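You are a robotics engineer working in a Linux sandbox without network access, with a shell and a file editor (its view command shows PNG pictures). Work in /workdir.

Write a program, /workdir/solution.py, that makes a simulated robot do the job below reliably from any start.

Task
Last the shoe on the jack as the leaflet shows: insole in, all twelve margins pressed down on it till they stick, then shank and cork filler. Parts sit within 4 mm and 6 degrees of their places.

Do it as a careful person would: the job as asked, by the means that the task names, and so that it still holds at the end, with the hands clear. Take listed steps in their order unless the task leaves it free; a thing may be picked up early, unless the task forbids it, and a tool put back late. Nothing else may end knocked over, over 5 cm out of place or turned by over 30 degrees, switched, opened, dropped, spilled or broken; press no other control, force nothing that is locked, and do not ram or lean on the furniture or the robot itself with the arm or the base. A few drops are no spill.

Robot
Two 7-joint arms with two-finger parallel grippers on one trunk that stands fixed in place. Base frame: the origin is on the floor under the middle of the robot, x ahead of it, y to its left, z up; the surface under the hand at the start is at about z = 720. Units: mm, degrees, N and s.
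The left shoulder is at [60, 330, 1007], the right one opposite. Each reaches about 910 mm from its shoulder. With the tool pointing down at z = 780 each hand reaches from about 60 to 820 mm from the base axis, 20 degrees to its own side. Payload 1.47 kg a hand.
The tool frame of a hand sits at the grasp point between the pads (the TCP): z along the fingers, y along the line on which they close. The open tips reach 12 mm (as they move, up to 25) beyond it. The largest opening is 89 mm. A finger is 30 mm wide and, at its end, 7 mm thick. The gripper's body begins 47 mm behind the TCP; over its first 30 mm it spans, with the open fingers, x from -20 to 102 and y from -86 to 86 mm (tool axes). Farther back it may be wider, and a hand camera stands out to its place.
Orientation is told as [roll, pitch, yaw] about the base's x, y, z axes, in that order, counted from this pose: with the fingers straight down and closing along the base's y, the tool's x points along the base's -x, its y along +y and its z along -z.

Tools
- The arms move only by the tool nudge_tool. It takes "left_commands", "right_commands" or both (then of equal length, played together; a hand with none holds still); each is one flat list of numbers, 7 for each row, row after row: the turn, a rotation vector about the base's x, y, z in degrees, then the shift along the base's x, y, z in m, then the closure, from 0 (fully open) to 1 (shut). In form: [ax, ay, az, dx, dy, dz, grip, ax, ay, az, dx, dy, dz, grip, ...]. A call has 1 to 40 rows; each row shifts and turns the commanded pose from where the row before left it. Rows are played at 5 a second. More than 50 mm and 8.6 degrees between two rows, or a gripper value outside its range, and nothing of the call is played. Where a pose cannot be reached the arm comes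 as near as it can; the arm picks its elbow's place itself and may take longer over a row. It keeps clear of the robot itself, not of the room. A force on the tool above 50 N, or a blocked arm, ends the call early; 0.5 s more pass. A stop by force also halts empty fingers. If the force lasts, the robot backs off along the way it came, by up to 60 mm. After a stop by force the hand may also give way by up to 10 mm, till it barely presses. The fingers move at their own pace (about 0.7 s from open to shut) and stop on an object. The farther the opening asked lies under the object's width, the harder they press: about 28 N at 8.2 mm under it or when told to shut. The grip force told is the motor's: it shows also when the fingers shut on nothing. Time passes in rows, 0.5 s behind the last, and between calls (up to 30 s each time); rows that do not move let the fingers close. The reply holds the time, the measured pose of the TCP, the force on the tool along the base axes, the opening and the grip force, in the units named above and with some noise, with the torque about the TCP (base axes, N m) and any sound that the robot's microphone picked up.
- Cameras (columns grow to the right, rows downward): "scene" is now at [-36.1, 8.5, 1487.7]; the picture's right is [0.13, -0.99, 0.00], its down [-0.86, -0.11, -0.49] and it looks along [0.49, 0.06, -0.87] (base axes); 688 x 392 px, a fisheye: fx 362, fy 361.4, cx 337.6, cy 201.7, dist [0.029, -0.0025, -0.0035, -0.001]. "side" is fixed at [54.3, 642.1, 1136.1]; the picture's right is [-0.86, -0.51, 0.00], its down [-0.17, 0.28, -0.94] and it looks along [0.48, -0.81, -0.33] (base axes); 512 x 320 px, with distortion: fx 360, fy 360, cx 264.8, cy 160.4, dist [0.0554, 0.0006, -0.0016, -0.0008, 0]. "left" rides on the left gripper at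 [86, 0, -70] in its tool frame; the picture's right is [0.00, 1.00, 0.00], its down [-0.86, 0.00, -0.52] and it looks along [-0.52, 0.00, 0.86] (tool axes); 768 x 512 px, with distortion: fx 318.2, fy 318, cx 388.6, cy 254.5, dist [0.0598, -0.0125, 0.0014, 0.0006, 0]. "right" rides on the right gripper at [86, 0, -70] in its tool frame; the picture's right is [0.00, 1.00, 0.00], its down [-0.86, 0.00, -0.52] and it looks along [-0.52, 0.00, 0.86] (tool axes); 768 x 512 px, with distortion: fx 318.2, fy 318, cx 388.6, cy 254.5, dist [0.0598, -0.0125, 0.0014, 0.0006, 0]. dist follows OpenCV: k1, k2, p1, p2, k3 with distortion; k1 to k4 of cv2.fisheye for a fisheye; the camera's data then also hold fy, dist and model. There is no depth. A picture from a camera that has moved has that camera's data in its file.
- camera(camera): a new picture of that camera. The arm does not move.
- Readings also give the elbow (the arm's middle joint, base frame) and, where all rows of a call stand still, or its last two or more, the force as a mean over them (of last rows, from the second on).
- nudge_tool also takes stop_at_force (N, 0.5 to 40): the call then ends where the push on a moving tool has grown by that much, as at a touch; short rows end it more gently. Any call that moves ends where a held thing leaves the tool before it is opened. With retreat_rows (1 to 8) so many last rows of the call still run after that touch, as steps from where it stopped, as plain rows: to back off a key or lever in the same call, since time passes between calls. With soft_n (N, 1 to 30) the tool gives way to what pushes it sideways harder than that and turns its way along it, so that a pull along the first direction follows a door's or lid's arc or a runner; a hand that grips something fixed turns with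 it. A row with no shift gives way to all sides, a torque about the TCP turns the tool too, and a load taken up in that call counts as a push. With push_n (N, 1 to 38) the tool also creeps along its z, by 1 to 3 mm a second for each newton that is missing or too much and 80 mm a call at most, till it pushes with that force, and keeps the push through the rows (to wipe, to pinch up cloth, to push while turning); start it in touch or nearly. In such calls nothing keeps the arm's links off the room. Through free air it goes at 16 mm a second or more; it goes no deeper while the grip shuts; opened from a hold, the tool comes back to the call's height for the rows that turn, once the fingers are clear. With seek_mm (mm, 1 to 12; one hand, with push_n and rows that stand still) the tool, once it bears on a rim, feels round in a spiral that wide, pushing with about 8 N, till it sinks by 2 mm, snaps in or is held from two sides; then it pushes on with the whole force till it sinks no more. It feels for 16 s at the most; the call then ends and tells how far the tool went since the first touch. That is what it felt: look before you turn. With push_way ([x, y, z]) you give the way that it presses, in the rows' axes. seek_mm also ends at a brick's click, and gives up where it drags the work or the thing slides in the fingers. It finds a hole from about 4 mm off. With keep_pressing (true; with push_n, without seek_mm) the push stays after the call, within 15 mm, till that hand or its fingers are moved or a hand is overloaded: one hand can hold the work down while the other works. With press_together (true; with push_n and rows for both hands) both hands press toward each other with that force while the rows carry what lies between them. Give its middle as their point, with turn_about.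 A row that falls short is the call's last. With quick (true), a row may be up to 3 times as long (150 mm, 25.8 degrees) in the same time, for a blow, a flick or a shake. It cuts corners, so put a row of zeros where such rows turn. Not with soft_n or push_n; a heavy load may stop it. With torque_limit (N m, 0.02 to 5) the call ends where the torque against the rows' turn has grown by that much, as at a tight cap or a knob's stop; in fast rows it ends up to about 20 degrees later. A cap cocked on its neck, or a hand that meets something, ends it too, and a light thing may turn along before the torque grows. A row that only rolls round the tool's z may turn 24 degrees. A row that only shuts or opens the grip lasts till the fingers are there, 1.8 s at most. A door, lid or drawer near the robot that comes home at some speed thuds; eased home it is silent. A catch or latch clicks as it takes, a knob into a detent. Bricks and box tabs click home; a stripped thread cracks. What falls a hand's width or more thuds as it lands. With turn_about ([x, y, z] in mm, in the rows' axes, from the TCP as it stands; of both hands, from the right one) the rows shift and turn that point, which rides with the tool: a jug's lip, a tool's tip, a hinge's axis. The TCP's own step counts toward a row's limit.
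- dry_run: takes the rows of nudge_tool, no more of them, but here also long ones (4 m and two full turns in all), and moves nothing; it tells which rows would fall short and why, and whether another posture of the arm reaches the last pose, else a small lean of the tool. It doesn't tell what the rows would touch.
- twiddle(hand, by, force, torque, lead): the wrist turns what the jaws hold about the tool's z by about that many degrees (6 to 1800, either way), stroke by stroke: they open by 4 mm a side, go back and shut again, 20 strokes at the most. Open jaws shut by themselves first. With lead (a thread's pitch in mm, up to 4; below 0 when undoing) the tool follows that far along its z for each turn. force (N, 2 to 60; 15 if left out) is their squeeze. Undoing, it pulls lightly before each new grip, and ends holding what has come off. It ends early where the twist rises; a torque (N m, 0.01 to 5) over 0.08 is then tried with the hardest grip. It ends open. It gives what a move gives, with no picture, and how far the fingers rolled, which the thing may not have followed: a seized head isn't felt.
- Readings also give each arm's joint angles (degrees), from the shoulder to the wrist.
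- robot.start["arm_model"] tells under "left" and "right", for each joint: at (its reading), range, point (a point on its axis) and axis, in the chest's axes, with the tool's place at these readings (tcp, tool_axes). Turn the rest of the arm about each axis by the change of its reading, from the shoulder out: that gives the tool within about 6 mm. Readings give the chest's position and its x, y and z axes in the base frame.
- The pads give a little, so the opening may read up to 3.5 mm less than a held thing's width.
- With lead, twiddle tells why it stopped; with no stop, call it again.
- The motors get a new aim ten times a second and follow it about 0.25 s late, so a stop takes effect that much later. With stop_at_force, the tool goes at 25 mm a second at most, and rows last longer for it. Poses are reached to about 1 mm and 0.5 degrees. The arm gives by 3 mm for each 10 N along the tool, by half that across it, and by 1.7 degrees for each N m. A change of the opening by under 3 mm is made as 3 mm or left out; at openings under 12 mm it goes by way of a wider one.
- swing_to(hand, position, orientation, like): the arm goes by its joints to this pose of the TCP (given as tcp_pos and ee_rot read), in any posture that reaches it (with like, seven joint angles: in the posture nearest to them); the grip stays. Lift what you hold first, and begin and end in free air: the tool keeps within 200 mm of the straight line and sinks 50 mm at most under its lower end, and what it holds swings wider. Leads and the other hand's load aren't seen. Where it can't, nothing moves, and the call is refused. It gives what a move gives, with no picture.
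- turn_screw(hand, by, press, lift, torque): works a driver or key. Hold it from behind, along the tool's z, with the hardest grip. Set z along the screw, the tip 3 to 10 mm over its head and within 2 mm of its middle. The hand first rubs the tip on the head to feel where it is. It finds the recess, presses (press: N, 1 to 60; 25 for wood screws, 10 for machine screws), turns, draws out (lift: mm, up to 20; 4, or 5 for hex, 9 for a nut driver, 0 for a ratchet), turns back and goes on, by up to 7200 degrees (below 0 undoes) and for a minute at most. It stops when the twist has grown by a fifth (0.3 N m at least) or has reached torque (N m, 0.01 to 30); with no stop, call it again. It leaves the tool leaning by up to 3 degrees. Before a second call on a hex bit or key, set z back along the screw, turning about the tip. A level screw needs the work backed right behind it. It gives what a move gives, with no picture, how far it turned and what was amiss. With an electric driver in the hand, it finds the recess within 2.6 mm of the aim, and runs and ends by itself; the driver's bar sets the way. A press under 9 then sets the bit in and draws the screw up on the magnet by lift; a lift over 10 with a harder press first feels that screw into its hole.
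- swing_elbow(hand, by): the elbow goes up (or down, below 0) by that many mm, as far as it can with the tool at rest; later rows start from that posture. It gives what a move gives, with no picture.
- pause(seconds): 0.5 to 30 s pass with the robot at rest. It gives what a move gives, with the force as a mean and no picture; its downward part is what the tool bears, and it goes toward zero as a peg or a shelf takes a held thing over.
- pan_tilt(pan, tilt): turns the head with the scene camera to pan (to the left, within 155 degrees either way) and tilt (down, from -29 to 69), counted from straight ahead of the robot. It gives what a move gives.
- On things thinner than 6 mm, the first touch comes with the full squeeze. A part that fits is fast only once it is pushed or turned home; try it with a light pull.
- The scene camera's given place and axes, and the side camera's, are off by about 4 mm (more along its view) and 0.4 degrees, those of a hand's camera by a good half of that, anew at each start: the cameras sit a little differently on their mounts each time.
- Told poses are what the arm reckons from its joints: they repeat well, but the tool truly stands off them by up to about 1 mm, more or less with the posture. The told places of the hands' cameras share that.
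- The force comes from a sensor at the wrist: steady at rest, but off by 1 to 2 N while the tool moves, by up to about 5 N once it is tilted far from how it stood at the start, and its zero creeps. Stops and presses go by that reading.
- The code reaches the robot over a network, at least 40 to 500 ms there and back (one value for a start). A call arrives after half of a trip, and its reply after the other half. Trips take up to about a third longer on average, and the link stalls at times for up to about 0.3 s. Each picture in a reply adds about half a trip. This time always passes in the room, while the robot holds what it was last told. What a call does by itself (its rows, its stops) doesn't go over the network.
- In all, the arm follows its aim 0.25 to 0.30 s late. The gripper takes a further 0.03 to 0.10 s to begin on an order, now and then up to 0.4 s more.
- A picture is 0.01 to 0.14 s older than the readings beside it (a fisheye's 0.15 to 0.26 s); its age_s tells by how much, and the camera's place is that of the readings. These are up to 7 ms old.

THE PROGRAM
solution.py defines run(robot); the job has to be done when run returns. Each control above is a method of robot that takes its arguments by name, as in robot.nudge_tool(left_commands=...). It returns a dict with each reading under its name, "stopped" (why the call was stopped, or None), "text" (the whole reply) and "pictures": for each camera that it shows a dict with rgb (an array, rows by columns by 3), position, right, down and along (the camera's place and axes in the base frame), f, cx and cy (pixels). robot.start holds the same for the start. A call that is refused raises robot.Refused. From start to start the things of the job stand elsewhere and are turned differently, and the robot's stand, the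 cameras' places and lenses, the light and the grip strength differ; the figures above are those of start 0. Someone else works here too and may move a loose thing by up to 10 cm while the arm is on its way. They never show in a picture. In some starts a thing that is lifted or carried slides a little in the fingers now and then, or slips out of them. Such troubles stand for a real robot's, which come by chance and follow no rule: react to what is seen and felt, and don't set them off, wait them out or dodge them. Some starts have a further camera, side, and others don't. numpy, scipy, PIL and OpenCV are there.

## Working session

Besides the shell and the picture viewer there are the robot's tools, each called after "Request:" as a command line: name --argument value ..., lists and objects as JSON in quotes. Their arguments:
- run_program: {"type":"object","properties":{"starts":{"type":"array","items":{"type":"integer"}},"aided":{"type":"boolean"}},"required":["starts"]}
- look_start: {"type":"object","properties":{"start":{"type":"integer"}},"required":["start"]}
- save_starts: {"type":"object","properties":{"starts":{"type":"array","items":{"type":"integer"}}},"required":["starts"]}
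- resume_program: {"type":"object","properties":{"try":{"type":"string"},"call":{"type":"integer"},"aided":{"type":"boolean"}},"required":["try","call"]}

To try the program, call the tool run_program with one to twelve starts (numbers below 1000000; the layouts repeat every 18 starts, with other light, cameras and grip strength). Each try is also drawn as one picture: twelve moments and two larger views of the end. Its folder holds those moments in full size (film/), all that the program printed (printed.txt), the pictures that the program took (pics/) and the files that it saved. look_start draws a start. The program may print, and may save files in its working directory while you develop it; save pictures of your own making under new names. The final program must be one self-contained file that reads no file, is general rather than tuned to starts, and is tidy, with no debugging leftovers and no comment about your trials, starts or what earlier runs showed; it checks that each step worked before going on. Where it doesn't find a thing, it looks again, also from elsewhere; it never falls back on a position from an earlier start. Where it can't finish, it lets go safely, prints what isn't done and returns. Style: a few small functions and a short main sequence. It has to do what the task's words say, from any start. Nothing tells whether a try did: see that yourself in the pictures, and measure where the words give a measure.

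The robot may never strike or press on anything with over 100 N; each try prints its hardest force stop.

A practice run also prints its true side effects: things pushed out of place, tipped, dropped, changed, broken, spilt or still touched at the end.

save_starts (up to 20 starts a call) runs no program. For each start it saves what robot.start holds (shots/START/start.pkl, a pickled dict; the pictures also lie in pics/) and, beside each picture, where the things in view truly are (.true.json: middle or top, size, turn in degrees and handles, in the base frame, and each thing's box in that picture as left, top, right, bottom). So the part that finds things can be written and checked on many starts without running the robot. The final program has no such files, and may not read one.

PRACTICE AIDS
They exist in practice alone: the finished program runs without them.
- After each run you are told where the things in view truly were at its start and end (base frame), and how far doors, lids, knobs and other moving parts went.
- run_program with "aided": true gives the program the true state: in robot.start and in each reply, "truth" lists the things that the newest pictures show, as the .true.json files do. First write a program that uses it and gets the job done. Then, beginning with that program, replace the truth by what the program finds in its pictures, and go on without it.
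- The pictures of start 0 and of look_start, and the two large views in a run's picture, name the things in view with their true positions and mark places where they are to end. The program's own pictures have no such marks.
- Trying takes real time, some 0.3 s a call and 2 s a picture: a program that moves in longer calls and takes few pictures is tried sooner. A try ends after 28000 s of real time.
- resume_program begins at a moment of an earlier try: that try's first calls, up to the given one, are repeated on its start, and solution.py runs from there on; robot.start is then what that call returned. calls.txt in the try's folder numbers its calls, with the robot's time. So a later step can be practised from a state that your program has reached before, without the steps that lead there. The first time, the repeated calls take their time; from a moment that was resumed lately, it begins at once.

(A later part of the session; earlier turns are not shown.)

View /tmp/a.png

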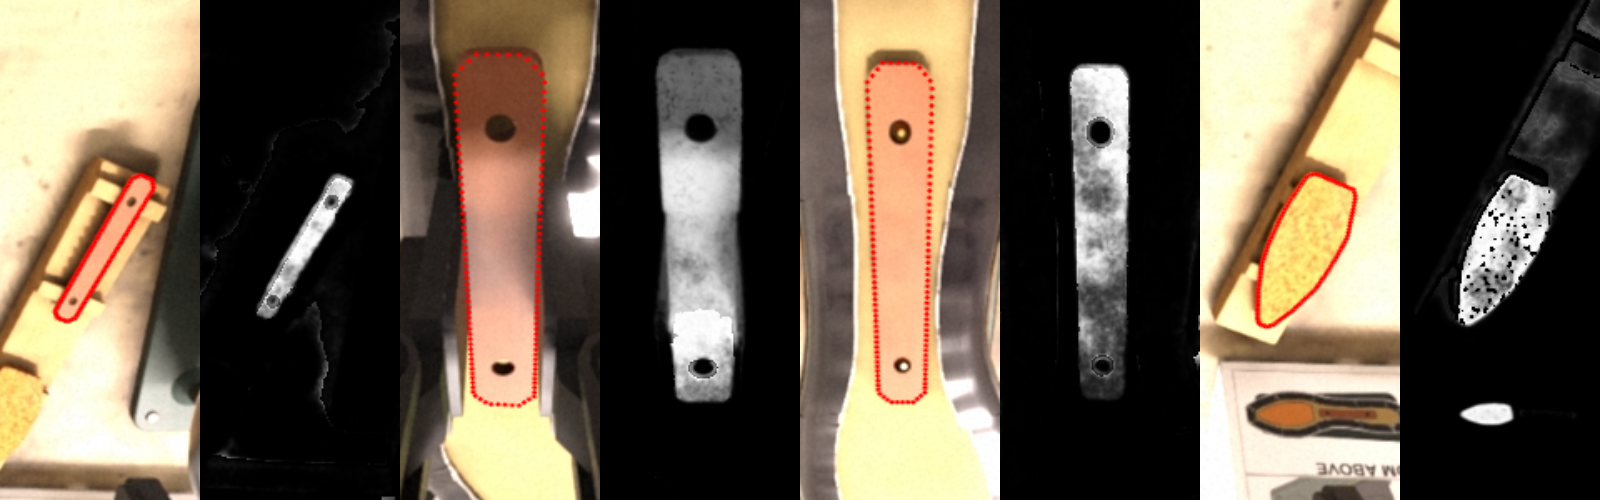

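```bash
cd /workdir && ls && ls src dev && wc -l src/* && cat dev/build.sh
```

```text
dev
pics
runs
shots
solution.py
src
src_v1
src_v2
src_v3
src_v4
src_v6
src_v6e
src_v6f
src_v7
src_v7b
src_v8
src_v9
start0
tab.py
dev:
bdrop.sh
big.py
build.sh
clear.py
col.py
drop.py
end.py
fing.pkl
fing.py
fing2.py
hook.py
kin.py
late.py
lib0.py
log.sh
mk.sh
mont.py
moved.py
outl.pkl
outl.py
ov.py
refit.py
slide.py
sum.sh
t_col.py
t_col2.py
t_expo.py
t_fit.py
t_gain.py
t_off.py
t_plan.py
t_refit.py
t_refit2.py
t_res.py
t_scene.py
t_search.py
t_tab.py
t_tab2.py
t_tab3.py
t_v.py
tlib.py
valley.py
vis.py

src:
a_head.py
b_vision.py
c_motion.py
d_task.py
   88 src/a_head.py
  248 src/b_vision.py
  167 src/c_motion.py
  542 src/d_task.py
 1045 total
#!/bin/bash
cd /workdir; cat src/a_head.py src/b_vision.py src/c_motion.py src/d_task.py $1 > solution.py; python3 -c "import ast;ast.parse(open('solution.py').read())"
```

```bash
cd /workdir && cat src/a_head.py src/b_vision.py
```

```text
"""Last a shoe on the jack: insole, twelve margins, shank, cork filler.

Units are mm, degrees and N. A pose is a 4 x 4 matrix in the base frame. A part's
frame lies in its top face, x toward the toe. A hand's frame lies at the TCP and is
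parallel to the base frame while the fingers point down and close along y.
"""
from collections import namedtuple
from contextlib import suppress
from functools import lru_cache
from heapq import heappop, heappush
from itertools import product

import cv2
import numpy as np
from scipy.optimize import least_squares
from scipy.spatial.transform import Rotation

TABLE_TOP, JACK_BASE, REST_BOARD, REST_BATTENS, LAST_TOP, HINGE = 720, 730, 740, 750, 834, 837
SAFE_HEIGHT, TRAVEL_HEIGHT, LOOK_HEIGHT = 890, 925, 1030
OPEN, GRIP_DEPTH, REST_TRAVEL = 88.7, 12, 44
PARKED_JOINTS = [44, -51, -30, 135, -23, 91, -157]
STRAIGHT_ELBOW = 26  # joint 4 reads less than this only at the arm's full stretch

SOLE = np.array([
    (-141, -2.5), (-138, -13.5), (-132.7, -20.6), (-125.2, -25.6), (-113.7, -29.2), (-89.8, -31.2),
    (-44.7, -29.8), (-14.8, -32.1), (-2.3, -34.4), (20.2, -39.9), (42.2, -42.9), (54.2, -43.4),
    (73.2, -41.4), (86.7, -38.7), (105.3, -31.3), (127.8, -19.8), (136, -14.1), (141, -7.7),
    (141, 12.3), (136.2, 21), (124.7, 28.6), (109.3, 35.9), (97.8, 39.8), (85.8, 42.5),
    (72.8, 43.3), (57.8, 43), (43.3, 40.8), (20.2, 30.8), (5.2, 25.6), (-13.3, 21.7), (-28.3, 22.2),
    (-50.3, 24.5), (-73.8, 29), (-91.8, 30.1), (-113.3, 29.6), (-122.8, 27.4), (-132.3, 21.8),
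    (-138.2, 13.8), (-141, 4.5)])
CORK_SHAPE = np.array([
    (-48.8, -17.1), (-47, -20.5), (-44.5, -22), (-29.7, -23.7), (-18, -23.9), (-1.2, -22.4),
    (9.5, -20.2), (28.5, -12.2), (45.8, -2.8), (48.5, 0.1), (49, 5.9), (46, 9.9), (32, 17),
    (13.3, 23.3), (0.5, 24.1), (-14.2, 23.8), (-24, 22.8), (-45.5, 13.2), (-48.7, 9.4)])
SHANK_SHAPE = np.array([(-50, -4), (-46, -8), (46, -8), (50, -4),
                        (50, 4), (46, 8), (-46, 8), (-50, 4)], float)

# From the logs of red, green and blue to a colour as the parts give it; the log of a full channel.
TO_COLOUR, FULL = np.float32([(1, 0, 0), (-1, 1, 1), (0, -1, 0)]), np.log(260)

# colours: the ends of the part's range, as log red/green, log green/blue and log brightness
#   counted from the table's; spread: how far they stray.
# dots: (x, y, z, radius) of rivets or holes.
# grips: (x, y, yaw, width) of places where its edges run about parallel.
# handle: a further grip, by which the other hand can take it over.
# rest: the middle of its rest, counted along the part, and that rest's half width.
# play: how far it may lie off its place, along and across, before it is slid there.
Part = namedtuple('Part', 'name outline colours spread dots thickness grips handle rest play',
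                  defaults=[(), 0, (), None, None, None])
LAST = Part('last', SOLE, ((-0.2, 0.05, 0.2), (-0.28, 0.4, -0.1)), (0.07, 0.12, 0.5))
INSOLE = Part('insole', SOLE, ((0.005, 0.14, 0.05), (0.07, 0.29, -0.8)), (0.025, 0.05, 0.35),
              dots=((-72, -2.7, 1.2, 2.4), (-2, -2.7, 1.2, 2.4)), thickness=3.4,
              grips=((-26, -4.1, -3.4, 56), (-110, -0.4, -1.5, 60.5)), handle=(-68, -1.5, -3, 60),
              rest=(0, 35), play=(1.8, 1.8))
SHANK = Part('shank', SHANK_SHAPE, ((0.1, -0.13, -0.25), (0.38, 0.18, -0.6)), (0.05, 0.07, 0.55),
             dots=((-35, 0, 0, 2.75), (35, 0, 0, 2.75)), thickness=4,
             grips=((0, 0, 0, 16),), rest=(80, 25), play=(2, 2))
CORK = Part('cork filler', CORK_SHAPE, ((0.24, 0.35, -0.08), (0.39, 0.5, -1.05)), (0.05, 0.1, 0.35),
            thickness=4, grips=((-7, 0, 2.6, 47),), handle=(28, 2.5, 2, 42),
            rest=(-67, 25), play=(1.8, 1.2))

# Where the parts are laid. Folding the toe margins pushes the insole back a little.
INSOLE_ON_LAST, SHANK_ON_INSOLE, CORK_ON_LAST = (0.7, 0, 3.4), (-37, -2.7, 4), (72.8, 0.3, 7.4)

# A level rectangle: the frame in the middle of its top, and its half length and half width.
Block = namedtuple('Block', 'frame size')

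# The margins in the leaflet's order: the middle of the hinge and its heading, inward to its left.
MARGINS = (
    {'toe tip': (142.5, 3, 90), 'inner toe': (111.6, 36, 157.6), 'outer toe': (111.6, -30, 26)},
    {'inner ball': (50.5, 44, 190.4), 'outer ball': (51.6, -45, 0.6),
     'inner waist': (-19.5, 27, 184), 'outer waist': (-19.5, -36, -7.5)},
    {'inner quarter': (-83.5, 31, 175.4), 'outer quarter': (-83.8, -33, -0.6),
     'inner heel corner': (-126.5, 28, 207.3), 'outer heel corner': (-126.5, -27, -28.1),
     'heel back': (-142.8, 0, -90)})

SQUARE = np.array([(x, y, 0) for x, y in product(np.linspace(-1, 1, 13), repeat=2)
                   if 1 in (abs(x), abs(y))])

# The corners of the shut fingertips, in the hand's frame.
FINGERTIPS = np.array([(x, y, -25) for x in (-15, 15) for y in (-7, 7)])

# The straight edges of the open right-side finger against what lies behind it, in the hand's frame.
FINGER_EDGES = np.array([
    (13.96, -44.35, 22.29, 13.98, -44.35, -8.35), (9.29, -44.35, -10.84, -10.81, -44.35, -10.9),
    (-15, -47.2, -11.27, -15, -51.27, -11.24), (-15, -52.26, -8.75, -15, -52.27, 4.58),
    (-14, -53.91, 6.95, -14, -54.02, 26.57), (-17, -52.55, 29.46, -17, -55.13, 30.04)]).reshape(-1, 2, 3)


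# ---------------------------------------------------------------- geometry

def pose(x=0., y=0., z=0., yaw=0., pitch=0., roll=0.):
    matrix = np.eye(4)
    matrix[:3, :3] = Rotation.from_euler('xyz', [roll, pitch, yaw], degrees=True).as_matrix()
    matrix[:3, 3] = x, y, z
    return matrix


def apply(frame, points):
    return np.asarray(points, float) @ frame[:3, :3].T + frame[:3, 3]


def heading(frame):
    return np.degrees(np.arctan2(frame[1, 0], frame[0, 0]))


def tilt(frame):
    return np.degrees(np.arccos(min(frame[2, 2], 1)))


def wrap(angle, period=360):
    return (angle + period / 2) % period - period / 2


def raised(frame, by):
    return pose(z=by) @ frame


def at_height(frame, z):
    return raised(frame, z - frame[2, 3])


def levelled(frame):
    return pose(*frame[:3, 3], heading(frame))


def relative(frame, base):
    return np.linalg.inv(base) @ frame


def distance(frame, other):
    """The level distance between two frames."""
    return np.linalg.norm((frame - other)[:2, 3])


def angles(frame):
    """Yaw, pitch and roll."""
    return Rotation.from_matrix(frame[:3, :3]).as_euler('xyz', degrees=True)[::-1]


def gap(points, block):
    """How far the points stay outside the block, seen from above; below 0 if one is inside."""
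    return (abs(apply(np.linalg.inv(block.frame), points)[..., :2]) - block.size).max(-1).min()


def upturned(part):
    """The part as it looks when it lies face down, with its frame in the face that is up."""
    return part._replace(outline=part.outline[::-1] * [1, -1], dots=(),
                         grips=[(x, -y, -yaw, width) for x, y, yaw, width in part.grips])


def rim(outline, count=120):
    """Evenly spaced points on an anticlockwise outline, and their outward normals."""
    ring = np.vstack([outline, outline[:1]])
    run = np.r_[0, np.cumsum(np.linalg.norm(np.diff(ring, axis=0), axis=1))]
    at = np.linspace(0, run[-1], count, endpoint=False)
    points = np.column_stack([np.interp(at, run, ring[:, 0]), np.interp(at, run, ring[:, 1]), 0 * at])
    normals = np.cross(np.roll(points, -1, 0) - np.roll(points, 1, 0), [0, 0, 1])
    return points, normals / np.linalg.norm(normals, axis=1, keepdims=True)


# ---------------------------------------------------------------- vision

class View:
    """A picture with its camera; mount corrects the camera's told place."""

    def __init__(self, picture, mount=np.eye(4), table_colour=None):
        self.picture, self.table_colour, self.likenesses = picture, table_colour, {}
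        self.frame = np.eye(4)
        self.frame[:3] = np.column_stack([picture[k] for k in ('right', 'down', 'along', 'position')])
        self.frame = self.frame @ mount
        self.rgb = cv2.GaussianBlur(np.asarray(picture['rgb'], np.float32), (0, 0), 0.8)
        self.logs = np.log(self.rgb + 10)

    def project(self, points):
        p, k = self.picture, self.picture['dist']
        local = (points - self.frame[:3, 3]) @ self.frame[:3, :3]
        x, y = (local[..., i] / np.maximum(local[..., 2], 1e-3) for i in (0, 1))
        r2 = x * x + y * y + 1e-12
        if p['model'] == 'fisheye':
            angle = np.arctan(np.sqrt(r2))
            scale = angle * np.polyval([*k[3::-1], 1], angle ** 2) / np.sqrt(r2)
            x, y = x * scale, y * scale
        else:
            r2 = np.minimum(r2, 3)
            scale = 1 + r2 * (k[0] + r2 * (k[1] + r2 * k[4]))
            x, y = (x * scale + 2 * k[2] * x * y + k[3] * (r2 + 2 * x * x),
                    y * scale + 2 * k[3] * x * y + k[2] * (r2 + 2 * y * y))
        return np.stack([p['cx'] + p['f'] * x, p['cy'] + p['fy'] * y], -1)

    def learn_table_colour(self, shoe):
        """Take the commonest light hue where the table lies on the near side of the leaflet."""
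        grid = apply(at_height(shoe, TABLE_TOP), np.mgrid[-260:120:12, -300:301:12, :1].T[0])
        logs = sample(self.logs, self.project(grid)).reshape(-1, 3)
        weight = np.exp(2 * logs[:, 2]) * (logs[:, 1] < FULL)

        def fits(shade):
            away = (colours_of(logs, shade, brighter=1) - shade)[:, :2] / [0.015, 0.025]
            return np.exp(-0.5 * (away ** 2).sum(1))

        shade = max(logs @ TO_COLOUR, key=lambda shade: fits(shade) @ weight)
        greens = logs[fits(shade) > 0.3, 2] + shade[1]
        self.table_colour = np.r_[shade[:2], np.median(greens[greens > np.quantile(greens, 0.9) - 0.4])]

    def likeness(self, part):
        """How well each pixel has one of the part's shades, from 0 to 1."""
        if part.name not in self.likenesses:
            shades = np.float32(self.table_colour + np.linspace(*part.colours, 16))
            weights = np.float32(part.spread) ** -2
            away = np.min([(colours_of(self.logs, shade) - shade) ** 2 @ weights for shade in shades], 0)
            self.likenesses[part.name] = np.exp(-0.5 * away)
        return self.likenesses[part.name]


def colours_of(logs, shade, brighter=0):
    """The pixels' colours; an overexposed channel may hide the shade, at most so much brighter."""
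    channels = shade @ np.linalg.inv(TO_COLOUR)
    hidden = channels + np.minimum(logs[..., 2:] - channels[2], brighter)
    return np.maximum(logs, hidden * (logs > FULL)) @ TO_COLOUR


def sample(image, pixels):
    pixels = np.clip(pixels, -9, 2000).astype(np.float32)
    return cv2.remap(image, pixels[..., 0], pixels[..., 1], cv2.INTER_LINEAR)


def search(view, part, centre, height, radius, roll=0, cell=2.):
    """Where within radius of centre the part's outline, narrowed by the roll, best holds its colour."""
    half = int((abs(part.outline).max() + 12) / cell)
    steps = np.arange(-half - int(radius / cell), half + int(radius / cell) + 1) * cell
    x, y = np.meshgrid(centre[0] + steps, centre[1] + steps)
    top_view = sample(view.likeness(part), view.project(np.dstack([x, y, np.full_like(x, height)])))
    best = (-1, None)
    for yaw in range(-88, 92 if part is SHANK else 272, 4):
        corners = part.outline @ pose(yaw=yaw, roll=roll)[:2, :2].T / cell + half
        inside = np.zeros((2 * half + 1,) * 2, np.uint8)
        cv2.fillPoly(inside, [np.int32(corners * 16)], 1, shift=4)
        around = cv2.dilate(inside, np.ones((3, 3), np.uint8), iterations=int(9 / cell)) - inside
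        template = np.float32(inside / inside.sum() - around / around.sum())
        _, score, _, (i, j) = cv2.minMaxLoc(cv2.matchTemplate(top_view, template, cv2.TM_CCORR))
        if score > best[0]:
            best = (score, pose(x[j + half, i + half], y[j + half, i + half], height, yaw))
    return best


def find_edges(view, likeness, pixels, normals, reach):
    """Where the likeness ends along the normals, within reach of the pixels, and how surely."""
    contrast = view.rgb @ np.float32([[1, 0, 0.1], [-1, 1, 0.1], [0, -1, 0.1]])
    lines = pixels[:, None] + np.arange(-reach - 3, reach + 3.01, 0.25)[:, None] * normals[:, None]
    along = normals[:, None, ::-1] * [1, -1]
    colour, like = (sum(sample(image, lines + k * along) for k in (-1.5, 0, 1.5)) / 3
                    for image in (contrast, likeness))
    step = np.linalg.norm(colour[:, 16:-8] - colour[:, 8:-16], axis=2)
    leaves = np.clip(like[:, :-24] - like[:, 24:], 0, 1)
    rows, best = np.arange(len(pixels)), (np.sqrt(step) * np.minimum(leaves, 0.3)).argmax(1)
    visible = ((pixels > 3) & (pixels < np.array(likeness.shape[::-1]) - 4)).all(1)
    weight = visible * np.minimum(leaves[rows, best] / 0.2, 1) * np.minimum(step[rows, best] / 4, 1)
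    return lines[rows, best + 12], normals, weight, visible


def fit_edges(likenesses, edges, spread, reaches):
    """Fit a model to the edges in one or more views; its parameters and the share that fits.

    edges(x, view) gives the pixels of the model's points and a normal pointing out of it at each.
    The parameters x are expected within spread of zero; reaches are search widths in pixels.
    """
    x = np.zeros(len(spread))
    for reach in reaches:
        finds = [find_edges(view, like, *edges(x, view), reach) for view, like in likenesses.items()]
        found, normals, weight, visible = map(np.concatenate, zip(*finds))

        def misses(x):
            return ((np.vstack([edges(x, view)[0] for view in likenesses]) - found) * normals).sum(1)

        scale = max(reach / 5, 0.5)
        x = least_squares(lambda x: np.r_[weight * robust(misses(x), scale), x / spread], x,
                          x_scale=spread, max_nfev=15).x
    return x, np.mean((abs(misses(x)) < 1.5) & (weight > 0.4)) / max(visible.mean(), 0.7)


def robust(misses, scale):
    """Residuals whose squares give the Cauchy loss."""
    return np.sign(misses) * np.sqrt(np.log1p((misses / scale) ** 2))


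def pixel_normals(view, points, tangents):
    pixels = view.project(points)
    along = view.project(points + 0.3 * tangents) - pixels
    along /= np.linalg.norm(along, axis=1, keepdims=True) + 1e-9
    return pixels, along[:, ::-1] * [-1, 1]


def silhouette(part, camera):
    """Points and tangents of the part's edges for a camera at that place, all in the part's frame."""
    points, normals = rim(part.outline) if part.outline is not None else np.zeros((2, 0, 3))
    points[((camera - points) * normals).sum(1) > 0, 2] -= part.thickness / 2
    tangents = np.cross([0, 0, 1], normals)
    for *centre, radius in part.dots:
        axis = (camera - centre) / np.linalg.norm(camera - centre) if centre[2] else [0, 0, 1]
        ring = np.cross(axis, rim(np.array([(1, 0), (0, 1), (-1, 0), (0, -1)]), 12)[0])
        ring /= np.linalg.norm(ring, axis=1, keepdims=True)
        points = np.vstack([points, centre + radius * ring])
        tangents = np.vstack([tangents, np.cross(ring, axis)])
    return points, tangents


def fit_part(views, part, guess, spread, reaches=(16, 8, 4, 2)):
    """The part's pose near guess; spread is for its own x, y, z, yaw, pitch and roll."""
    shapes = {view: silhouette(part, relative(view.frame, guess)[:3, 3]) for view in views}

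    def edges(x, view):
        frame, (points, tangents) = guess @ pose(*x), shapes[view]
        return pixel_normals(view, apply(frame, points), tangents @ frame[:3, :3].T)

    x, share = fit_edges({view: view.likeness(part) for view in views}, edges, np.array(spread), reaches)
    return guess @ pose(*x), share


def fit_mount(picture, hand):
    """How a hand's camera really sits, from the outlines of its open fingers."""
    view = View(picture)
    told = view.frame
    lines = [np.linspace(a, b, int(np.linalg.norm(b - a) / 2) + 2) for a, b in FINGER_EDGES]
    points = np.vstack(lines)
    tangents = np.vstack([np.gradient(line, axis=0) for line in lines])
    points = apply(hand, np.vstack([points, points * [1, -1, 1]]))
    tangents = np.vstack([tangents, tangents * [-1, 1, -1]]) @ hand[:3, :3].T

    def edges(x, view):
        view.frame = told @ pose(*x)
        return pixel_normals(view, points, tangents)

    dark = np.clip(1 - view.rgb.mean(2) / 160, 0, 1)
    x, share = fit_edges({view: dark}, edges, np.array([2, 2, 2, .25, .25, .25]), (24, 12, 6, 3, 2))
    return pose(*x), share
```

```bash
cd /workdir && cat src/c_motion.py
```

```text
# ---------------------------------------------------------------- motion

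class Unfinished(Exception):
    """A step that could not be done."""


def finger_length(opening):
    """How far the fingertips reach beyond the TCP."""
    return np.interp(opening, [0, 17, 35, 53, 71, OPEN], [25, 25.3, 24.4, 22.3, 18.4, 12])


def touching(spot, yaw, side=(1, 0), lean=0):
    """The frame of a hand that leans to that side and has its shut fingertips on the spot."""
    axis = np.array([-side[1], side[0], 0]) / np.hypot(*side[:2])
    tool = pose(yaw=yaw)
    tool[:3, :3] = Rotation.from_rotvec(axis * lean, degrees=True).as_matrix() @ tool[:3, :3]
    corners = apply(tool, FINGERTIPS)
    return pose(*spot - np.average(corners, 0, np.exp(-corners[:, 2]))) @ tool


class Hand:
    """One arm with its gripper and camera, and the last's pose as this hand measures it."""

    def __init__(self, robot, side):
        self.robot, self.side, self.reading = robot, side, robot.start
        self.sign = 1 if side == 'left' else -1
        self.shoulder = np.array([60, 330 * self.sign])
        self.opening, self.taken_from = OPEN, None
        self.mount, self.table_colour, self.shoe = np.eye(4), None, None

    def read(self, name):
        return self.reading[f'{self.side}_{name}']

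    def frame(self):
        return pose(*self.read('tcp_pos'), *self.read('ee_rot')[::-1])

    def easy_yaw(self, yaw):
        """The yaw, kept away from the end of the wrist's range."""
        return self.sign * max(self.sign * wrap(yaw), -20)

    def nearer(self, frame, by):
        """The frame, shifted level toward the shoulder."""
        way = self.shoulder - frame[:2, 3]
        return pose(*by * way / np.linalg.norm(way)) @ frame

    def coordinates(self, frame):
        """Position, yaw, pitch and roll, with the yaw within the range that the wrist can turn."""
        yaw, pitch, roll = angles(frame)
        middle = 105 * self.sign
        return np.r_[frame[:3, 3], middle + wrap(yaw - middle), pitch, roll]

    def rows(self, targets, step, turn):
        rows, here = [], self.frame()
        for target in targets:
            start, end = self.coordinates(here), self.coordinates(target)
            count = max(np.linalg.norm((end - start)[:3]) / step, abs(end - start)[3:].sum() / turn, 1)
            for point in np.linspace(start, end, int(np.ceil(count)) + 1)[1:]:
                there = pose(*point)
                rotation = Rotation.from_matrix(there[:3, :3] @ here[:3, :3].T).as_rotvec(degrees=True)
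                rows.append([*rotation, *(there - here)[:3, 3] / 1000])
                here = there
        return rows

    def commands(self, rows):
        closure = 1 - self.opening / OPEN
        return {f'{self.side}_commands': [float(value) for row in rows for value in (*row, closure)]}

    def reaches(self, *targets):
        """Whether the hand gets through the targets with some reach to spare."""
        rows = self.rows([self.nearer(target, -12) for target in targets], 2000, 100)
        return 'every row is in reach' in self.robot.dry_run(**self.commands(rows))

    def swing(self, target, like):
        """Go by the joints to the target, in the posture nearest to those joint angles."""
        with suppress(self.robot.Refused):
            self.reading = self.robot.swing_to(hand=self.side, position=target[:3, 3].tolist(),
                                               orientation=angles(target)[::-1].tolist(), like=like)

    def move(self, *targets, step=45, rest=0, **options):
        """Go through the targets by step mm a row, then stand for rest rows; False if cut short."""
        rows = self.rows(targets, step, 8) + [[0] * 6] * rest
        for first in range(0, len(rows), 40):
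            self.reading = self.robot.nudge_tool(**self.commands(rows[first:first + 40]), **options)
            joints = self.read('joint angles')
            if joints[3] < STRAIGHT_ELBOW:  # rows can't bend an elbow that has gone past straight
                self.swing(raised(self.nearer(self.frame(), 45), 20), [*joints[:3], 70, *joints[4:]])
                return False
            if self.reading['stopped'] or any('out of reach' in key for key in self.reading):
                return False
        return True

    def is_free(self):
        """Whether the last move met nothing and ended higher than the shoe."""
        return not self.reading['stopped'] and self.frame()[2, 3] > SAFE_HEIGHT

    def travel(self, target, step=45):
        """Go up, across above the shoe, and down to the target; False if cut short."""
        up, over = (at_height(frame, max(frame[2, 3], TRAVEL_HEIGHT)) for frame in (self.frame(), target))
        if self.move(up, over, target, step=step):
            return True
        return self.is_free() and self.move(over, target, step=step)

    def rise(self, step=25):
        self.move(at_height(self.frame(), TRAVEL_HEIGHT), step=step)

    def feel(self, target, step=4, force=4):
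        """Go slowly to the target; False if something is touched on the way."""
        return self.move(target, step=step, stop_at_force=force)

    def press(self, force):
        self.move(rest=10, push_n=force, push_way=[0, 0, -1])

    def drag(self, target, force, step):
        """Go to the target while pressing down with that force; stop where something is in the way."""
        self.move(target, step=step, rest=2, push_n=force, push_way=[0, 0, -1], stop_at_force=14)

    def grip(self, opening):
        self.opening = min(max(opening, 0), OPEN)
        self.move(rest=2)

    def holds(self):
        return 2.5 < self.read('gripper_width') - self.opening < 13

    def let_go(self):
        self.grip(self.opening + 15)
        self.taken_from = None
        self.rise(step=15)

    def put_back(self):
        """Set a held part down where it was taken from."""
        if self.taken_from is not None and self.holds() and self.travel(raised(self.taken_from, 40), 25):
            self.feel(self.taken_from, step=3, force=3)
            self.let_go()

    def park(self):
        """Go to the hand's own side of the bench, the elbow outward; False if it does not get there."""
        home = pose(330, 350 * self.sign, 1060)
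        if np.allclose(self.read('joint angles'), PARKED_JOINTS, atol=5):
            return True
        if self.travel(home) or self.travel(home) or self.is_free():
            self.swing(home, PARKED_JOINTS)
        return distance(self.frame(), home) < 30

    def view(self):
        picture = self.robot.camera(camera=self.side)['pictures'][self.side]
        return View(picture, self.mount, self.table_colour)

    def look_from(self, spot, height, yaw=0):
        """A view with the TCP at that height and the camera as near above the spot as it gets."""
        wanted = pose(*spot[:2], height, self.easy_yaw(yaw)) @ pose(x=86)
        frames = [self.nearer(wanted, by) for by in range(0, 200, 20)]
        self.opening = OPEN
        self.travel(next(filter(self.reaches, frames), wanted))
        return self.view()

    def calibrate(self, shoe):
        """Learn the camera's mount and the table's colour from a picture beside the shoe."""
        for along in (-60, 0, -120):
            view = self.look_from(apply(shoe, [along, 110 * self.sign, 0]), LOOK_HEIGHT)
            mount, share = fit_mount(view.picture, self.frame())
            if share > 0.6:
                view.learn_table_colour(shoe)
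                self.mount, self.table_colour = mount, view.table_colour
                return
        raise Unfinished(f'the {self.side} camera does not show its fingers')
```

```bash
cd /workdir && cat src/d_task.py
```

```text
# ---------------------------------------------------------------- finding things

class Bench:
    """The robot's hands and what is known of the shoe and the rests."""

    def __init__(self, robot):
        self.robot = robot
        self.left, self.right = self.hands = Hand(robot, 'left'), Hand(robot, 'right')
        self.shoe, self.shoe_top = None, HINGE + 23
        self.rest, self.rest_slid = None, np.zeros(3)

    def use(self, hand):
        """Make way for this hand."""
        for other in self.hands:
            if other is not hand and not other.park():
                raise Unfinished(f'the {other.side} hand does not get out of the way')
        return hand

    def hands_for(self, frame):
        """Both hands, first the one on the side of the shoe where the frame lies."""
        return self.hands if relative(frame, self.shoe)[1, 3] > 20 else self.hands[::-1]

    def outward(self, frame):
        """The level direction away from the jack on the frame's side."""
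        return self.shoe[:3, 1] * np.sign(relative(frame, self.shoe)[1, 3])

    def note_rest(self, part, found):
        """Learn where a rest stands from the part that lies on it as it was laid out."""
        middle, half_width = part.rest
        self.rest = Block(at_height(levelled(found) @ pose(x=middle), REST_BOARD), (130, half_width))

    def rest_leeway(self):
        """How much farther the rest may be slid."""
        return 0 if self.rest is None else REST_TRAVEL - np.linalg.norm(self.rest_slid)

    def blocks(self):
        """What stands in the way on the table: the jack's base, and the rest that is in use."""
        return [Block(at_height(self.shoe, JACK_BASE), (130, 46)), *filter(None, [self.rest])]

    def overview(self, part, centre, height, radius):
        """Where the head's camera sees the part, roughly."""
        self.use(None)
        view = View(self.robot.camera(camera='scene')['pictures']['scene'])
        view.learn_table_colour(pose(500, 0))
        return search(view, part, centre, height, radius)


def measure_last(hand, rough):
    """The last's pose as this hand sees it, or None."""
    hand.calibrate(rough)
    view = hand.look_from(apply(rough, [-110, 0, 0]), LOOK_HEIGHT, heading(rough))
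    score, guess = search(view, LAST, rough[:2, 3], LAST_TOP, 60)
    if score < 0.3:
        return None
    view = hand.look_from(apply(guess, [-132, 0, 0]), 960, heading(guess))
    found, share = fit_part([view], LAST, guess, (4, 4, .01, 3, .01, .01))
    return found if share > 0.45 else None


def find_shoe(bench):
    for pan in (None, 0, -25, 25):
        if pan is not None:
            bench.robot.pan_tilt(pan=pan, tilt=55)
        score, rough = bench.overview(LAST, (500, 0), LAST_TOP, 400)
        if score < 0.25:
            continue
        for hand in bench.right, bench.left:
            bench.shoe = hand.shoe = measure_last(bench.use(hand), rough)
        if all(hand.shoe is not None for hand in bench.hands):
            return
    raise Unfinished('the last was not found')


def recognise(views, part, centre):
    """The face of the part that is up (itself or its upturned twin) and its pose, or None."""
    best, best_share = None, 0.5
    for roll, level in product((0, 55), (REST_BATTENS, TABLE_TOP, HINGE)):
        for face in [part] if part is SHANK else [part, upturned(part)]:
            score, guess = search(views[0], face, centre, level + part.thickness + roll / 5, 200, roll)
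            for way in {roll, -roll} if score > 0.15 else ():
                found, share = fit_part(views, face, guess @ pose(roll=way),
                                        (6, 6, 8, 4, 6, 10), (12, 6, 3, 2))
                if share > best_share and tilt(found) < 85:
                    best, best_share = (face, found), share
        if best_share > 0.9:
            break
    return best


def look_for(bench, part, place):
    """Recognise the part in two pictures of that place."""
    hand = bench.use(bench.hands_for(place)[0])
    spots = [place[:2, 3] + bench.shoe[:2, 1] * outward * hand.sign - [100, 0] for outward in (35, 130)]
    return recognise([hand.look_from(spot, LOOK_HEIGHT) for spot in spots], part, place[:2, 3])


def locate(bench, part, near):
    """Look for the part where it was last, where the head sees it, then round the jack."""
    def places():
        if near is not None:
            yield near
        yield bench.overview(part, bench.shoe[:2, 3], REST_BATTENS + part.thickness, 330)[1]
        for along, across in product((0, -170, 120), (-130, 130)):
            yield bench.shoe @ pose(along, across)

    for place in places():
        seen = look_for(bench, part, place)
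        if seen is not None and distance(seen[1], place) > 80:
            seen = look_for(bench, part, seen[1])
        if seen is not None:
            return seen
    raise Unfinished(f'the {part.name} was not found')


def refit(view, part, guess):
    """The part's pose if it lies about as guessed or has slid a little from there, else None."""
    best, best_share = fit_part([view], part, guess, (3, 3, 2, 3, 2, 2))
    for slip in pose(-10), pose(10), pose(z=-7), pose(pitch=-10), pose(pitch=10), pose(-20), pose(20):
        if best_share < 0.85:
            found, share = fit_part([view], part, guess @ slip, (5, 3, 4, 3, 5, 2), (24, 12, 6, 3, 2))
            if share > best_share + 0.05:
                best, best_share = found, share
    return best if best_share > 0.35 else None


# ---------------------------------------------------------------- making room for the gripper

def on_shoe(found):
    return found[2, 3] > LAST_TOP - 10


def on_rest(part, found):
    heights = apply(found, rim(part.outline)[0])[:, 2] - part.thickness
    return np.ptp(heights) < 9 and abs(heights.mean() - REST_BATTENS) < 5


def grasp(found, grip, turn):
    """The hand's frame for a grip from the heel (turn 0) or from the toe (180), the fingers upright."""
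    x, y, yaw, width = grip
    spot = found @ pose(x, y, 0, yaw + turn)
    yaw, pitch, _ = angles(spot)
    lower_edge = spot[2, 3] - abs(spot[2, 1]) * width / 2
    edge = pose(*spot[:2, 3], lower_edge, yaw, pitch * (abs(pitch) > 5))
    return edge @ pose(z=finger_length(width) - GRIP_DEPTH)


def clearance(bench, frame, opening):
    """The gap between the shoe's outline and those parts of the gripper that go below its top."""
    knuckle = np.interp(opening, [8, 30, 64, OPEN], [56, 65, 78.5, 86])
    boxes = [(0, 15, opening / 2 + 8, -8), (0, 9, knuckle, 40), (0, 37, 52, 47),
             (-52, 53, 22, 65), (30, 30, 35, 80)]
    points = apply(frame, np.vstack([SQUARE * [long, wide, 0] + [x, 0, z] for x, long, wide, z in boxes]))
    low = apply(np.linalg.inv(bench.shoe), points[points[:, 2] < bench.shoe_top])
    return min((-cv2.pointPolygonTest(np.float32(SOLE), (x, y), True) for x, y, _ in low), default=99)


def has_room(bench, found, grip, turn, spare):
    """Whether the gripper keeps off the shoe, and its fingers off what stands higher than the part."""
    frame, opening = grasp(found, grip, turn), grip[3] + 7
    fingers = apply(frame, SQUARE * [15, opening / 2 + 8, 0] + [0, 0, GRIP_DEPTH - finger_length(opening)])
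    higher = [block for block in bench.blocks() if block.frame[2, 3] > fingers[:, 2].mean() - 3]
    return (all(gap(fingers, block) > spare for block in higher)
            and clearance(bench, frame, opening) > spare + (10 if bench.shoe_top > HINGE + 10 else 4))


def can_slide(bench, part, found, shift):
    """Whether the part may be slid that far: on its rest, with its rest, or over the free table."""
    def keeps_off(points, block, by):
        return gap(points + shift, block) > min(gap(points, block) - 1, by)

    if on_rest(part, found):
        if part.name == INSOLE.name:
            middle = Block(bench.rest.frame, (45, 20))
            return gap(found[:3, 3] + shift, middle) <= max(gap(found[:3, 3], middle), 0)
        board = apply(bench.rest.frame, SQUARE * [*bench.rest.size, 0])
        return (np.linalg.norm(bench.rest_slid + shift) < REST_TRAVEL
                and keeps_off(board, bench.blocks()[0], 5))
    edge = apply(found, rim(part.outline)[0])
    beside = [Block(bench.shoe @ pose(*at), (200, 400))
              for at in ((-390, 0), (0, 635), (0, -635), (380, 0))]
    return (all(keeps_off(edge, block, -3) for block in bench.blocks() + beside[3:])
            and all(keeps_off(found[:3, 3], block, 0) for block in beside[:3]))


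def trapped(bench, part, found):
    """Whether the part has fallen between the jack and a rest that may still be slid away."""
    return (bench.rest_leeway() > 8 and not on_rest(part, found)
            and (bench.rest.frame - found)[:3, 3] @ bench.outward(found) > 0
            and gap(apply(found, rim(part.outline)[0]), bench.rest) < 30)


def slides(bench, part, found):
    """The shifts that sliding the part can give, the shortest first, each with its first stretch."""
    downhill = found[:2, 2] @ bench.shoe[:2, :2] * (tilt(found) > 15)
    queue, seen = [] if trapped(bench, part, found) else [(0, (0, 0), None)], {(0, 0)}
    while queue:
        _, cell, stretch = heappop(queue)
        shift = 5 * bench.shoe[:3, :2] @ cell
        if can_slide(bench, part, found, shift):
            stretch = shift if np.linalg.norm(shift) < 60 else stretch
            yield shift, stretch
            for near in set(product(*((at - 1, at, at + 1) for at in cell))) - seen:
                seen.add(near)
                heappush(queue, (np.hypot(*near) - downhill @ near, near, stretch))


def plan(bench, part, found, place, stuck):
    """A hand, a grip that reaches both part and place, and the slide that has to come first, if any."""
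    @lru_cache
    def reaches(hand, grip, turn):
        take, give = (grasp(at, grip, turn) @ pose(yaw=-4 * hand.sign) for at in (found, hand.shoe @ place))
        return hand.reaches(at_height(take, TRAVEL_HEIGHT), take, at_height(give, TRAVEL_HEIGHT), give)

    grips = part.grips[:1] if stuck and not on_rest(part, found) else part.grips
    options = [(grip, turn) for turn in (0, 180) for grip in grips]
    must_slide = stuck or tilt(found) > 28
    for hand in map(bench.use, bench.hands_for(found)):
        for option in options:
            free = on_shoe(found) or not must_slide and has_room(bench, found, *option, 0)
            if free and reaches(hand, *option):
                return hand, option, None
        for shift, stretch in slides(bench, part, found):
            for option in options if np.linalg.norm(shift) > 12 * must_slide else ():
                if has_room(bench, pose(*shift) @ found, *option, 5) and reaches(hand, *option):
                    return hand, option, stretch
    return None


def rub(hand, touch, force, motion=None, step=3):
    """Press with the shut fingertips at the touch, and take what lies there along by the motion."""
    hand.opening = 0
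    if hand.travel(at_height(touch, TRAVEL_HEIGHT)) and hand.feel(raised(touch, 15)):
        if not hand.feel(raised(touch, -8), step=1.5, force=1.5):
            hand.press(force)
            if motion is not None:
                hand.drag(motion @ hand.frame(), force, step)
    hand.rise()


def slide_home(hand, found, target, yaw):
    """Slide and turn a part that lies on the shoe to the target."""
    motion = at_height(target, found[2, 3]) @ np.linalg.inv(levelled(found))
    rub(hand, touching(found[:3, 3], yaw), 2.5, motion, step=1)


def slide(bench, hand, spot, shift, force):
    """Slide the thing whose top and heading the spot gives, leaning the hand away from the shoe.

    A hand that has to lean far is turned crosswise, so that its knuckles stay above the rest.
    """
    lengthwise = product((0, 10, 20), (wrap(heading(spot), 180), heading(bench.shoe)))
    crosswise = product((25, 32, 40), [heading(bench.shoe) + 90 * hand.sign])
    for lean, yaw in (*lengthwise, *crosswise):
        touch = touching(spot[:3, 3], hand.easy_yaw(yaw), bench.outward(spot), lean)
        way = [pose(*by * shift) @ touch for by in (0, 0.5, 1)]
        clear = min(clearance(bench, at, 0) for at in way) > 9
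        if clear and hand.reaches(at_height(touch, TRAVEL_HEIGHT), *way):
            return rub(hand, touch, force, pose(*shift))
    raise Unfinished('a part lies too near the jack')


def slide_rest(bench, hand, shift):
    slide(bench, hand, bench.rest.frame, shift, 8)
    bench.rest = Block(pose(*0.8 * shift) @ bench.rest.frame, bench.rest.size)
    bench.rest_slid = bench.rest_slid + shift


def make_room(bench, hand, part, found, shift):
    """Slide the part by the shift; a filler that lies on its rest goes along with the rest."""
    if part.name == INSOLE.name:
        slide(bench, hand, found @ pose(x=-37), shift, 3)
    elif on_rest(part, found):
        slide_rest(bench, hand, shift)
    else:
        slide(bench, hand, found, shift, 3)


def widen_gap(bench, part):
    """Slide the rest away from the jack as far as it may go, to free a part that lies between them."""
    if bench.rest_leeway() < 8:
        raise Unfinished(f'the gripper finds no way to the {part.name}')
    hand = bench.use(bench.hands_for(bench.rest.frame)[0])
    slide_rest(bench, hand, bench.rest_leeway() * bench.outward(bench.rest.frame))


# ---------------------------------------------------------------- picking and placing

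def in_hand(hand, part, held):
    """The held part's pose in the hand, measured anew; None if it is gone or has swung away."""
    seen = refit(hand.view(), part, hand.frame() @ held) if hand.holds() else None
    return None if seen is None else relative(seen, hand.frame())


def reach_down(hand, target, width):
    """Lower the open fingers beside a part of that width; False if they don't get below its top."""
    hand.feel(raised(target, 20), step=4)
    if hand.feel(target, step=2, force=3):
        return True
    touch, length = hand.frame(), finger_length(hand.opening)
    hand.move(raised(touch, finger_length(width) - length))  # the fingers lengthen as they shut
    return touch[2, 3] < max(target[2, 3] + GRIP_DEPTH - 2, TABLE_TOP + length + 2)


def take(hand, part, found, grip, turn):
    """Grip the part and lift it; its pose in the hand, or None with the hand empty."""
    hand.opening, over = grip[3] + 7, raised(grasp(found, grip, turn), 32)
    if not (hand.travel(at_height(over, TRAVEL_HEIGHT)) and hand.feel(over, 5)):
        return None
    seen = refit(hand.view(), part, found)
    if seen is None or distance(seen, found) > 6 or not reach_down(hand, grasp(seen, grip, turn), grip[3]):
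        return None
    hand.grip(grip[3] - 10)
    hand.taken_from, held = hand.frame(), relative(seen, hand.frame())
    for height, step in ((hand.frame()[2, 3] + 20, 5), (TRAVEL_HEIGHT, 25)):
        hand.move(at_height(hand.taken_from, height), step=step)
        held = in_hand(hand, part, held)
        if held is None:
            hand.feel(raised(hand.taken_from, 1), step=3)
            hand.let_go()
            break
    return held


def hand_over(giver, taker, part, held, turn):
    """Pass a part that is held face down to the other hand; its pose in that hand, or None."""
    meeting, askew = pose(400, 0, 1050), np.degrees(np.arctan2(-held[1, 2], held[2, 2]))
    if not giver.travel(meeting @ pose(pitch=22, roll=-90 * giver.sign - askew / 2), step=25):
        return None
    x, y, yaw, width = part.handle
    grip, taker.opening = pose(x, y, finger_length(width) - GRIP_DEPTH, yaw + turn), width + 20
    face = giver.frame() @ held @ pose(z=-part.thickness, roll=180)
    away = face @ grip @ pose(z=130)
    arrived = taker.travel(away) and taker.feel(face @ grip @ pose(z=32), 5)
    face = refit(taker.view(), part, face) if arrived else None
    if face is not None and taker.feel(face @ grip, step=2):
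        taker.grip(width - 10)
    if not taker.holds():
        taker.grip(width + 20)
        taker.move(away, step=15)
        return None
    held = relative(face, taker.frame())
    giver.grip(giver.opening + 30)
    giver.move(giver.frame() @ pose(z=130), step=15)
    return held if giver.park() and taker.move(meeting, step=25) else None


def pick(bench, part, place, near):
    """Find the part and take it; the hand, and the part's pose in that hand.

    A part on the shoe that the fingers can't get hold of is slid to its place; the pose is then None.
    """
    misses = 0
    for _ in range(20):
        face, found = locate(bench, part, near)
        rest_unknown = near is None or bench.rest is None or gap(found[:3, 3], bench.rest) > 0
        if rest_unknown and on_rest(part, found):
            bench.note_rest(part, found)
        way, near = plan(bench, face, found, place, stuck=misses > 1), found
        if way is None:
            widen_gap(bench, part)
            continue
        hand, (grip, turn), shift = way
        if shift is not None:
            make_room(bench, hand, face, found, shift)
            misses = 0
            continue
        if misses > 1 and on_shoe(found) and face is part:
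            slide_home(hand, found, hand.shoe @ place, heading(hand.frame()))
            return hand, None
        held = take(hand, face, found, grip, turn)
        misses += held is None
        if held is not None and face is not part:
            giver, hand = hand, bench.left if hand is bench.right else bench.right
            held = hand_over(giver, hand, part, held, turn)
            if held is None:
                bench.use(giver).put_back()
        if held is not None:
            return hand, held
    raise Unfinished(f'the {part.name} could not be picked up')


def put(hand, part, held, place):
    """Bring the held part down over its place and let it go; False if it is lost on the way."""
    target = raised(hand.shoe @ place, 12 if part is INSOLE else 0)
    over = raised(target, 75 if part is INSOLE else 50)
    hand.move(at_height(levelled(hand.frame() @ held), over[2, 3]) @ np.linalg.inv(held), step=25)
    if not hand.move(over @ np.linalg.inv(held), step=25) and hand.holds():
        raise Unfinished(f'the way to the shoe is blocked for the {part.name}')
    for height, step in ((16, 4), (0, 1)):
        seen = in_hand(hand, part, held)
        held = held if seen is None else seen
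        if not (hand.holds() and hand.feel(raised(target, height) @ np.linalg.inv(held), step, force=2)):
            break
    kept = hand.holds()
    hand.let_go()
    return kept


def inspect(hand, part, target):
    """The part's pose counted from the target, or None if it does not lie about there."""
    heel = part.outline[:, 0].min()
    view = hand.look_from(apply(target, [heel, 0, 0]), 900 - 0.42 * heel, heading(target))
    seen = refit(view, part, target)
    if seen is None or distance(seen, target) > 6:
        seen = refit(view, part, search(view, part, target[:2, 3], target[2, 3], 20)[1])
    if seen is None or distance(seen, target) > 20 or tilt(seen) > (8 if part is INSOLE else 40):
        return None
    error = relative(seen, target)
    return error if abs(error[2, 3]) < 7 and abs(heading(error)) < 20 else None


def close_enough(error, play, turn):
    lies_flat = error[2, 3] < 2 and tilt(error) < 8
    return lies_flat and np.linalg.norm(error[:2, 3] / play) < 1 and abs(heading(error)) < turn


def settle(hand, part, place):
    """Check the part in the shoe and slide it to its place; its pose counted from there, or None."""
    target, yaw = hand.shoe @ place, heading(hand.frame())
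    if part is not INSOLE:
        rub(hand, touching(target[:3, 3], yaw), 4)
    error, slack = inspect(hand, part, target), 0.4
    for _ in range(5):
        if error is None or close_enough(error, part.play, 2.5):
            break
        way = -error[:2, 3] / (np.linalg.norm(error[:2, 3]) + 1e-6)
        slide_home(hand, target @ error, target @ pose(*way * slack), yaw)
        error = inspect(hand, part, target)
        if error is not None:
            slack = np.clip(slack - error[:2, 3] @ way, 0, 2.5)
    return error if error is not None and close_enough(error, 3, 4.5) else None


def lay(bench, part, place):
    """Lay the part in its place, which is told in the last's frame."""
    near = None
    for attempt in range(5):
        hand, held = pick(bench, part, place, near)
        error = settle(hand, part, place) if held is None or put(hand, part, held, place) else None
        if error is not None:
            rides_on_a_rivet = part is SHANK and tilt(error) > 1.8
            if not rides_on_a_rivet or attempt > 1:
                return
        near = hand.frame()
    raise Unfinished(f'the {part.name} is not in its place')


# ---------------------------------------------------------------- the job

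def hinge_frame(shoe, margin):
    return shoe @ pose(*margin[:2], HINGE - LAST_TOP, margin[2])


def fold(hand, margin):
    """Sweep a margin inward with the shut fingertips and press it down; False if out of reach."""
    hinge = hinge_frame(hand.shoe, margin)
    across = wrap(margin[2], 180)
    yaw = hand.easy_yaw(heading(hand.shoe) + (across if abs(across) < 45 else 0))
    side = hand.shoulder - hinge[:2, 3]
    for lean in (0, 8, 14, 20, 26):
        tool = touching(np.zeros(3), yaw, side, lean)
        front = (apply(tool, FINGERTIPS) @ hinge[:3, 1]).max()
        path = [pose(*apply(hinge, [0, inward, up])) @ tool
                for inward, up in ((-17 - front, 35), (-17 - front, 12), (-front, 12), (9, 6), (9, 35))]
        if hand.reaches(*path):
            break
    else:
        return False
    hand.opening = 0
    if hand.move(at_height(hand.frame(), max(path[0][2, 3], hand.frame()[2, 3])), path[0]):
        if hand.move(*path[1:4], step=5, stop_at_force=8):
            hand.feel(raised(path[3], -8), step=1.5, force=2)
            hand.press(10)
        hand.move(at_height(hand.frame(), path[4][2, 3]), step=15)
    return True


def standing_margins(hand, margins):
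    """The margins beside which the insole still shows."""
    middle = np.mean([x for x, _, _ in margins.values()])
    view = hand.look_from(apply(hand.shoe, [max(middle - 70, -132), 0, 0]), 930, heading(hand.shoe))
    likeness = view.likeness(INSOLE)
    patch = np.array([[(along, inward, 3) for along in range(-6, 7, 2)] for inward in range(8, 13)])
    return [name for name, margin in margins.items()
            if sample(likeness, view.project(apply(hinge_frame(hand.shoe, margin), patch))).mean() > 0.15]


def last_margins(bench):
    for margins in MARGINS:
        standing = list(margins)
        for _ in range(3):
            for name in standing:
                if not any(fold(bench.use(hand), margins[name]) for hand in (bench.right, bench.left)):
                    raise Unfinished(f'the {name} margin is out of reach')
            standing = standing_margins(bench.use(bench.right), margins)
            if not standing:
                break
        else:
            raise Unfinished(f'margins that do not stick: {", ".join(standing)}')
    bench.shoe_top = HINGE + 4


def find_rivets(hand):
    """The seated insole's pose in the last's frame, measured by its rivets."""
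    insole = hand.shoe @ pose(z=INSOLE.thickness)
    for along in (-90, -110, -75):
        view = hand.look_from(apply(insole, [along, 0, 0]), 890, heading(insole))
        found, share = fit_part([view], INSOLE._replace(outline=None), insole,
                                (2, 2, .01, .7, .01, .01), (12, 6, 3, 2))
        if share > 0.5:
            return relative(found, hand.shoe)
    raise Unfinished('the rivets were not found')


def lay_insole(bench):
    lay(bench, INSOLE, pose(*INSOLE_ON_LAST))
    bench.rest, bench.rest_slid = None, np.zeros(3)


def lay_shank(bench):
    lay(bench, SHANK, find_rivets(bench.use(bench.right)) @ pose(*SHANK_ON_INSOLE))


def lay_cork(bench):
    lay(bench, CORK, pose(*CORK_ON_LAST))


def run(robot):
    bench = Bench(robot)
    steps = {'insole': lay_insole, 'margins': last_margins, 'shank': lay_shank, 'cork filler': lay_cork}
    try:
        find_shoe(bench)
        for name, step in list(steps.items()):
            step(bench)
            del steps[name]
    except (Unfinished, robot.Refused) as reason:
        print(f'Not done: {", ".join(steps)} ({reason})')
    for hand in bench.hands:
        hand.put_back()
        hand.park()
```

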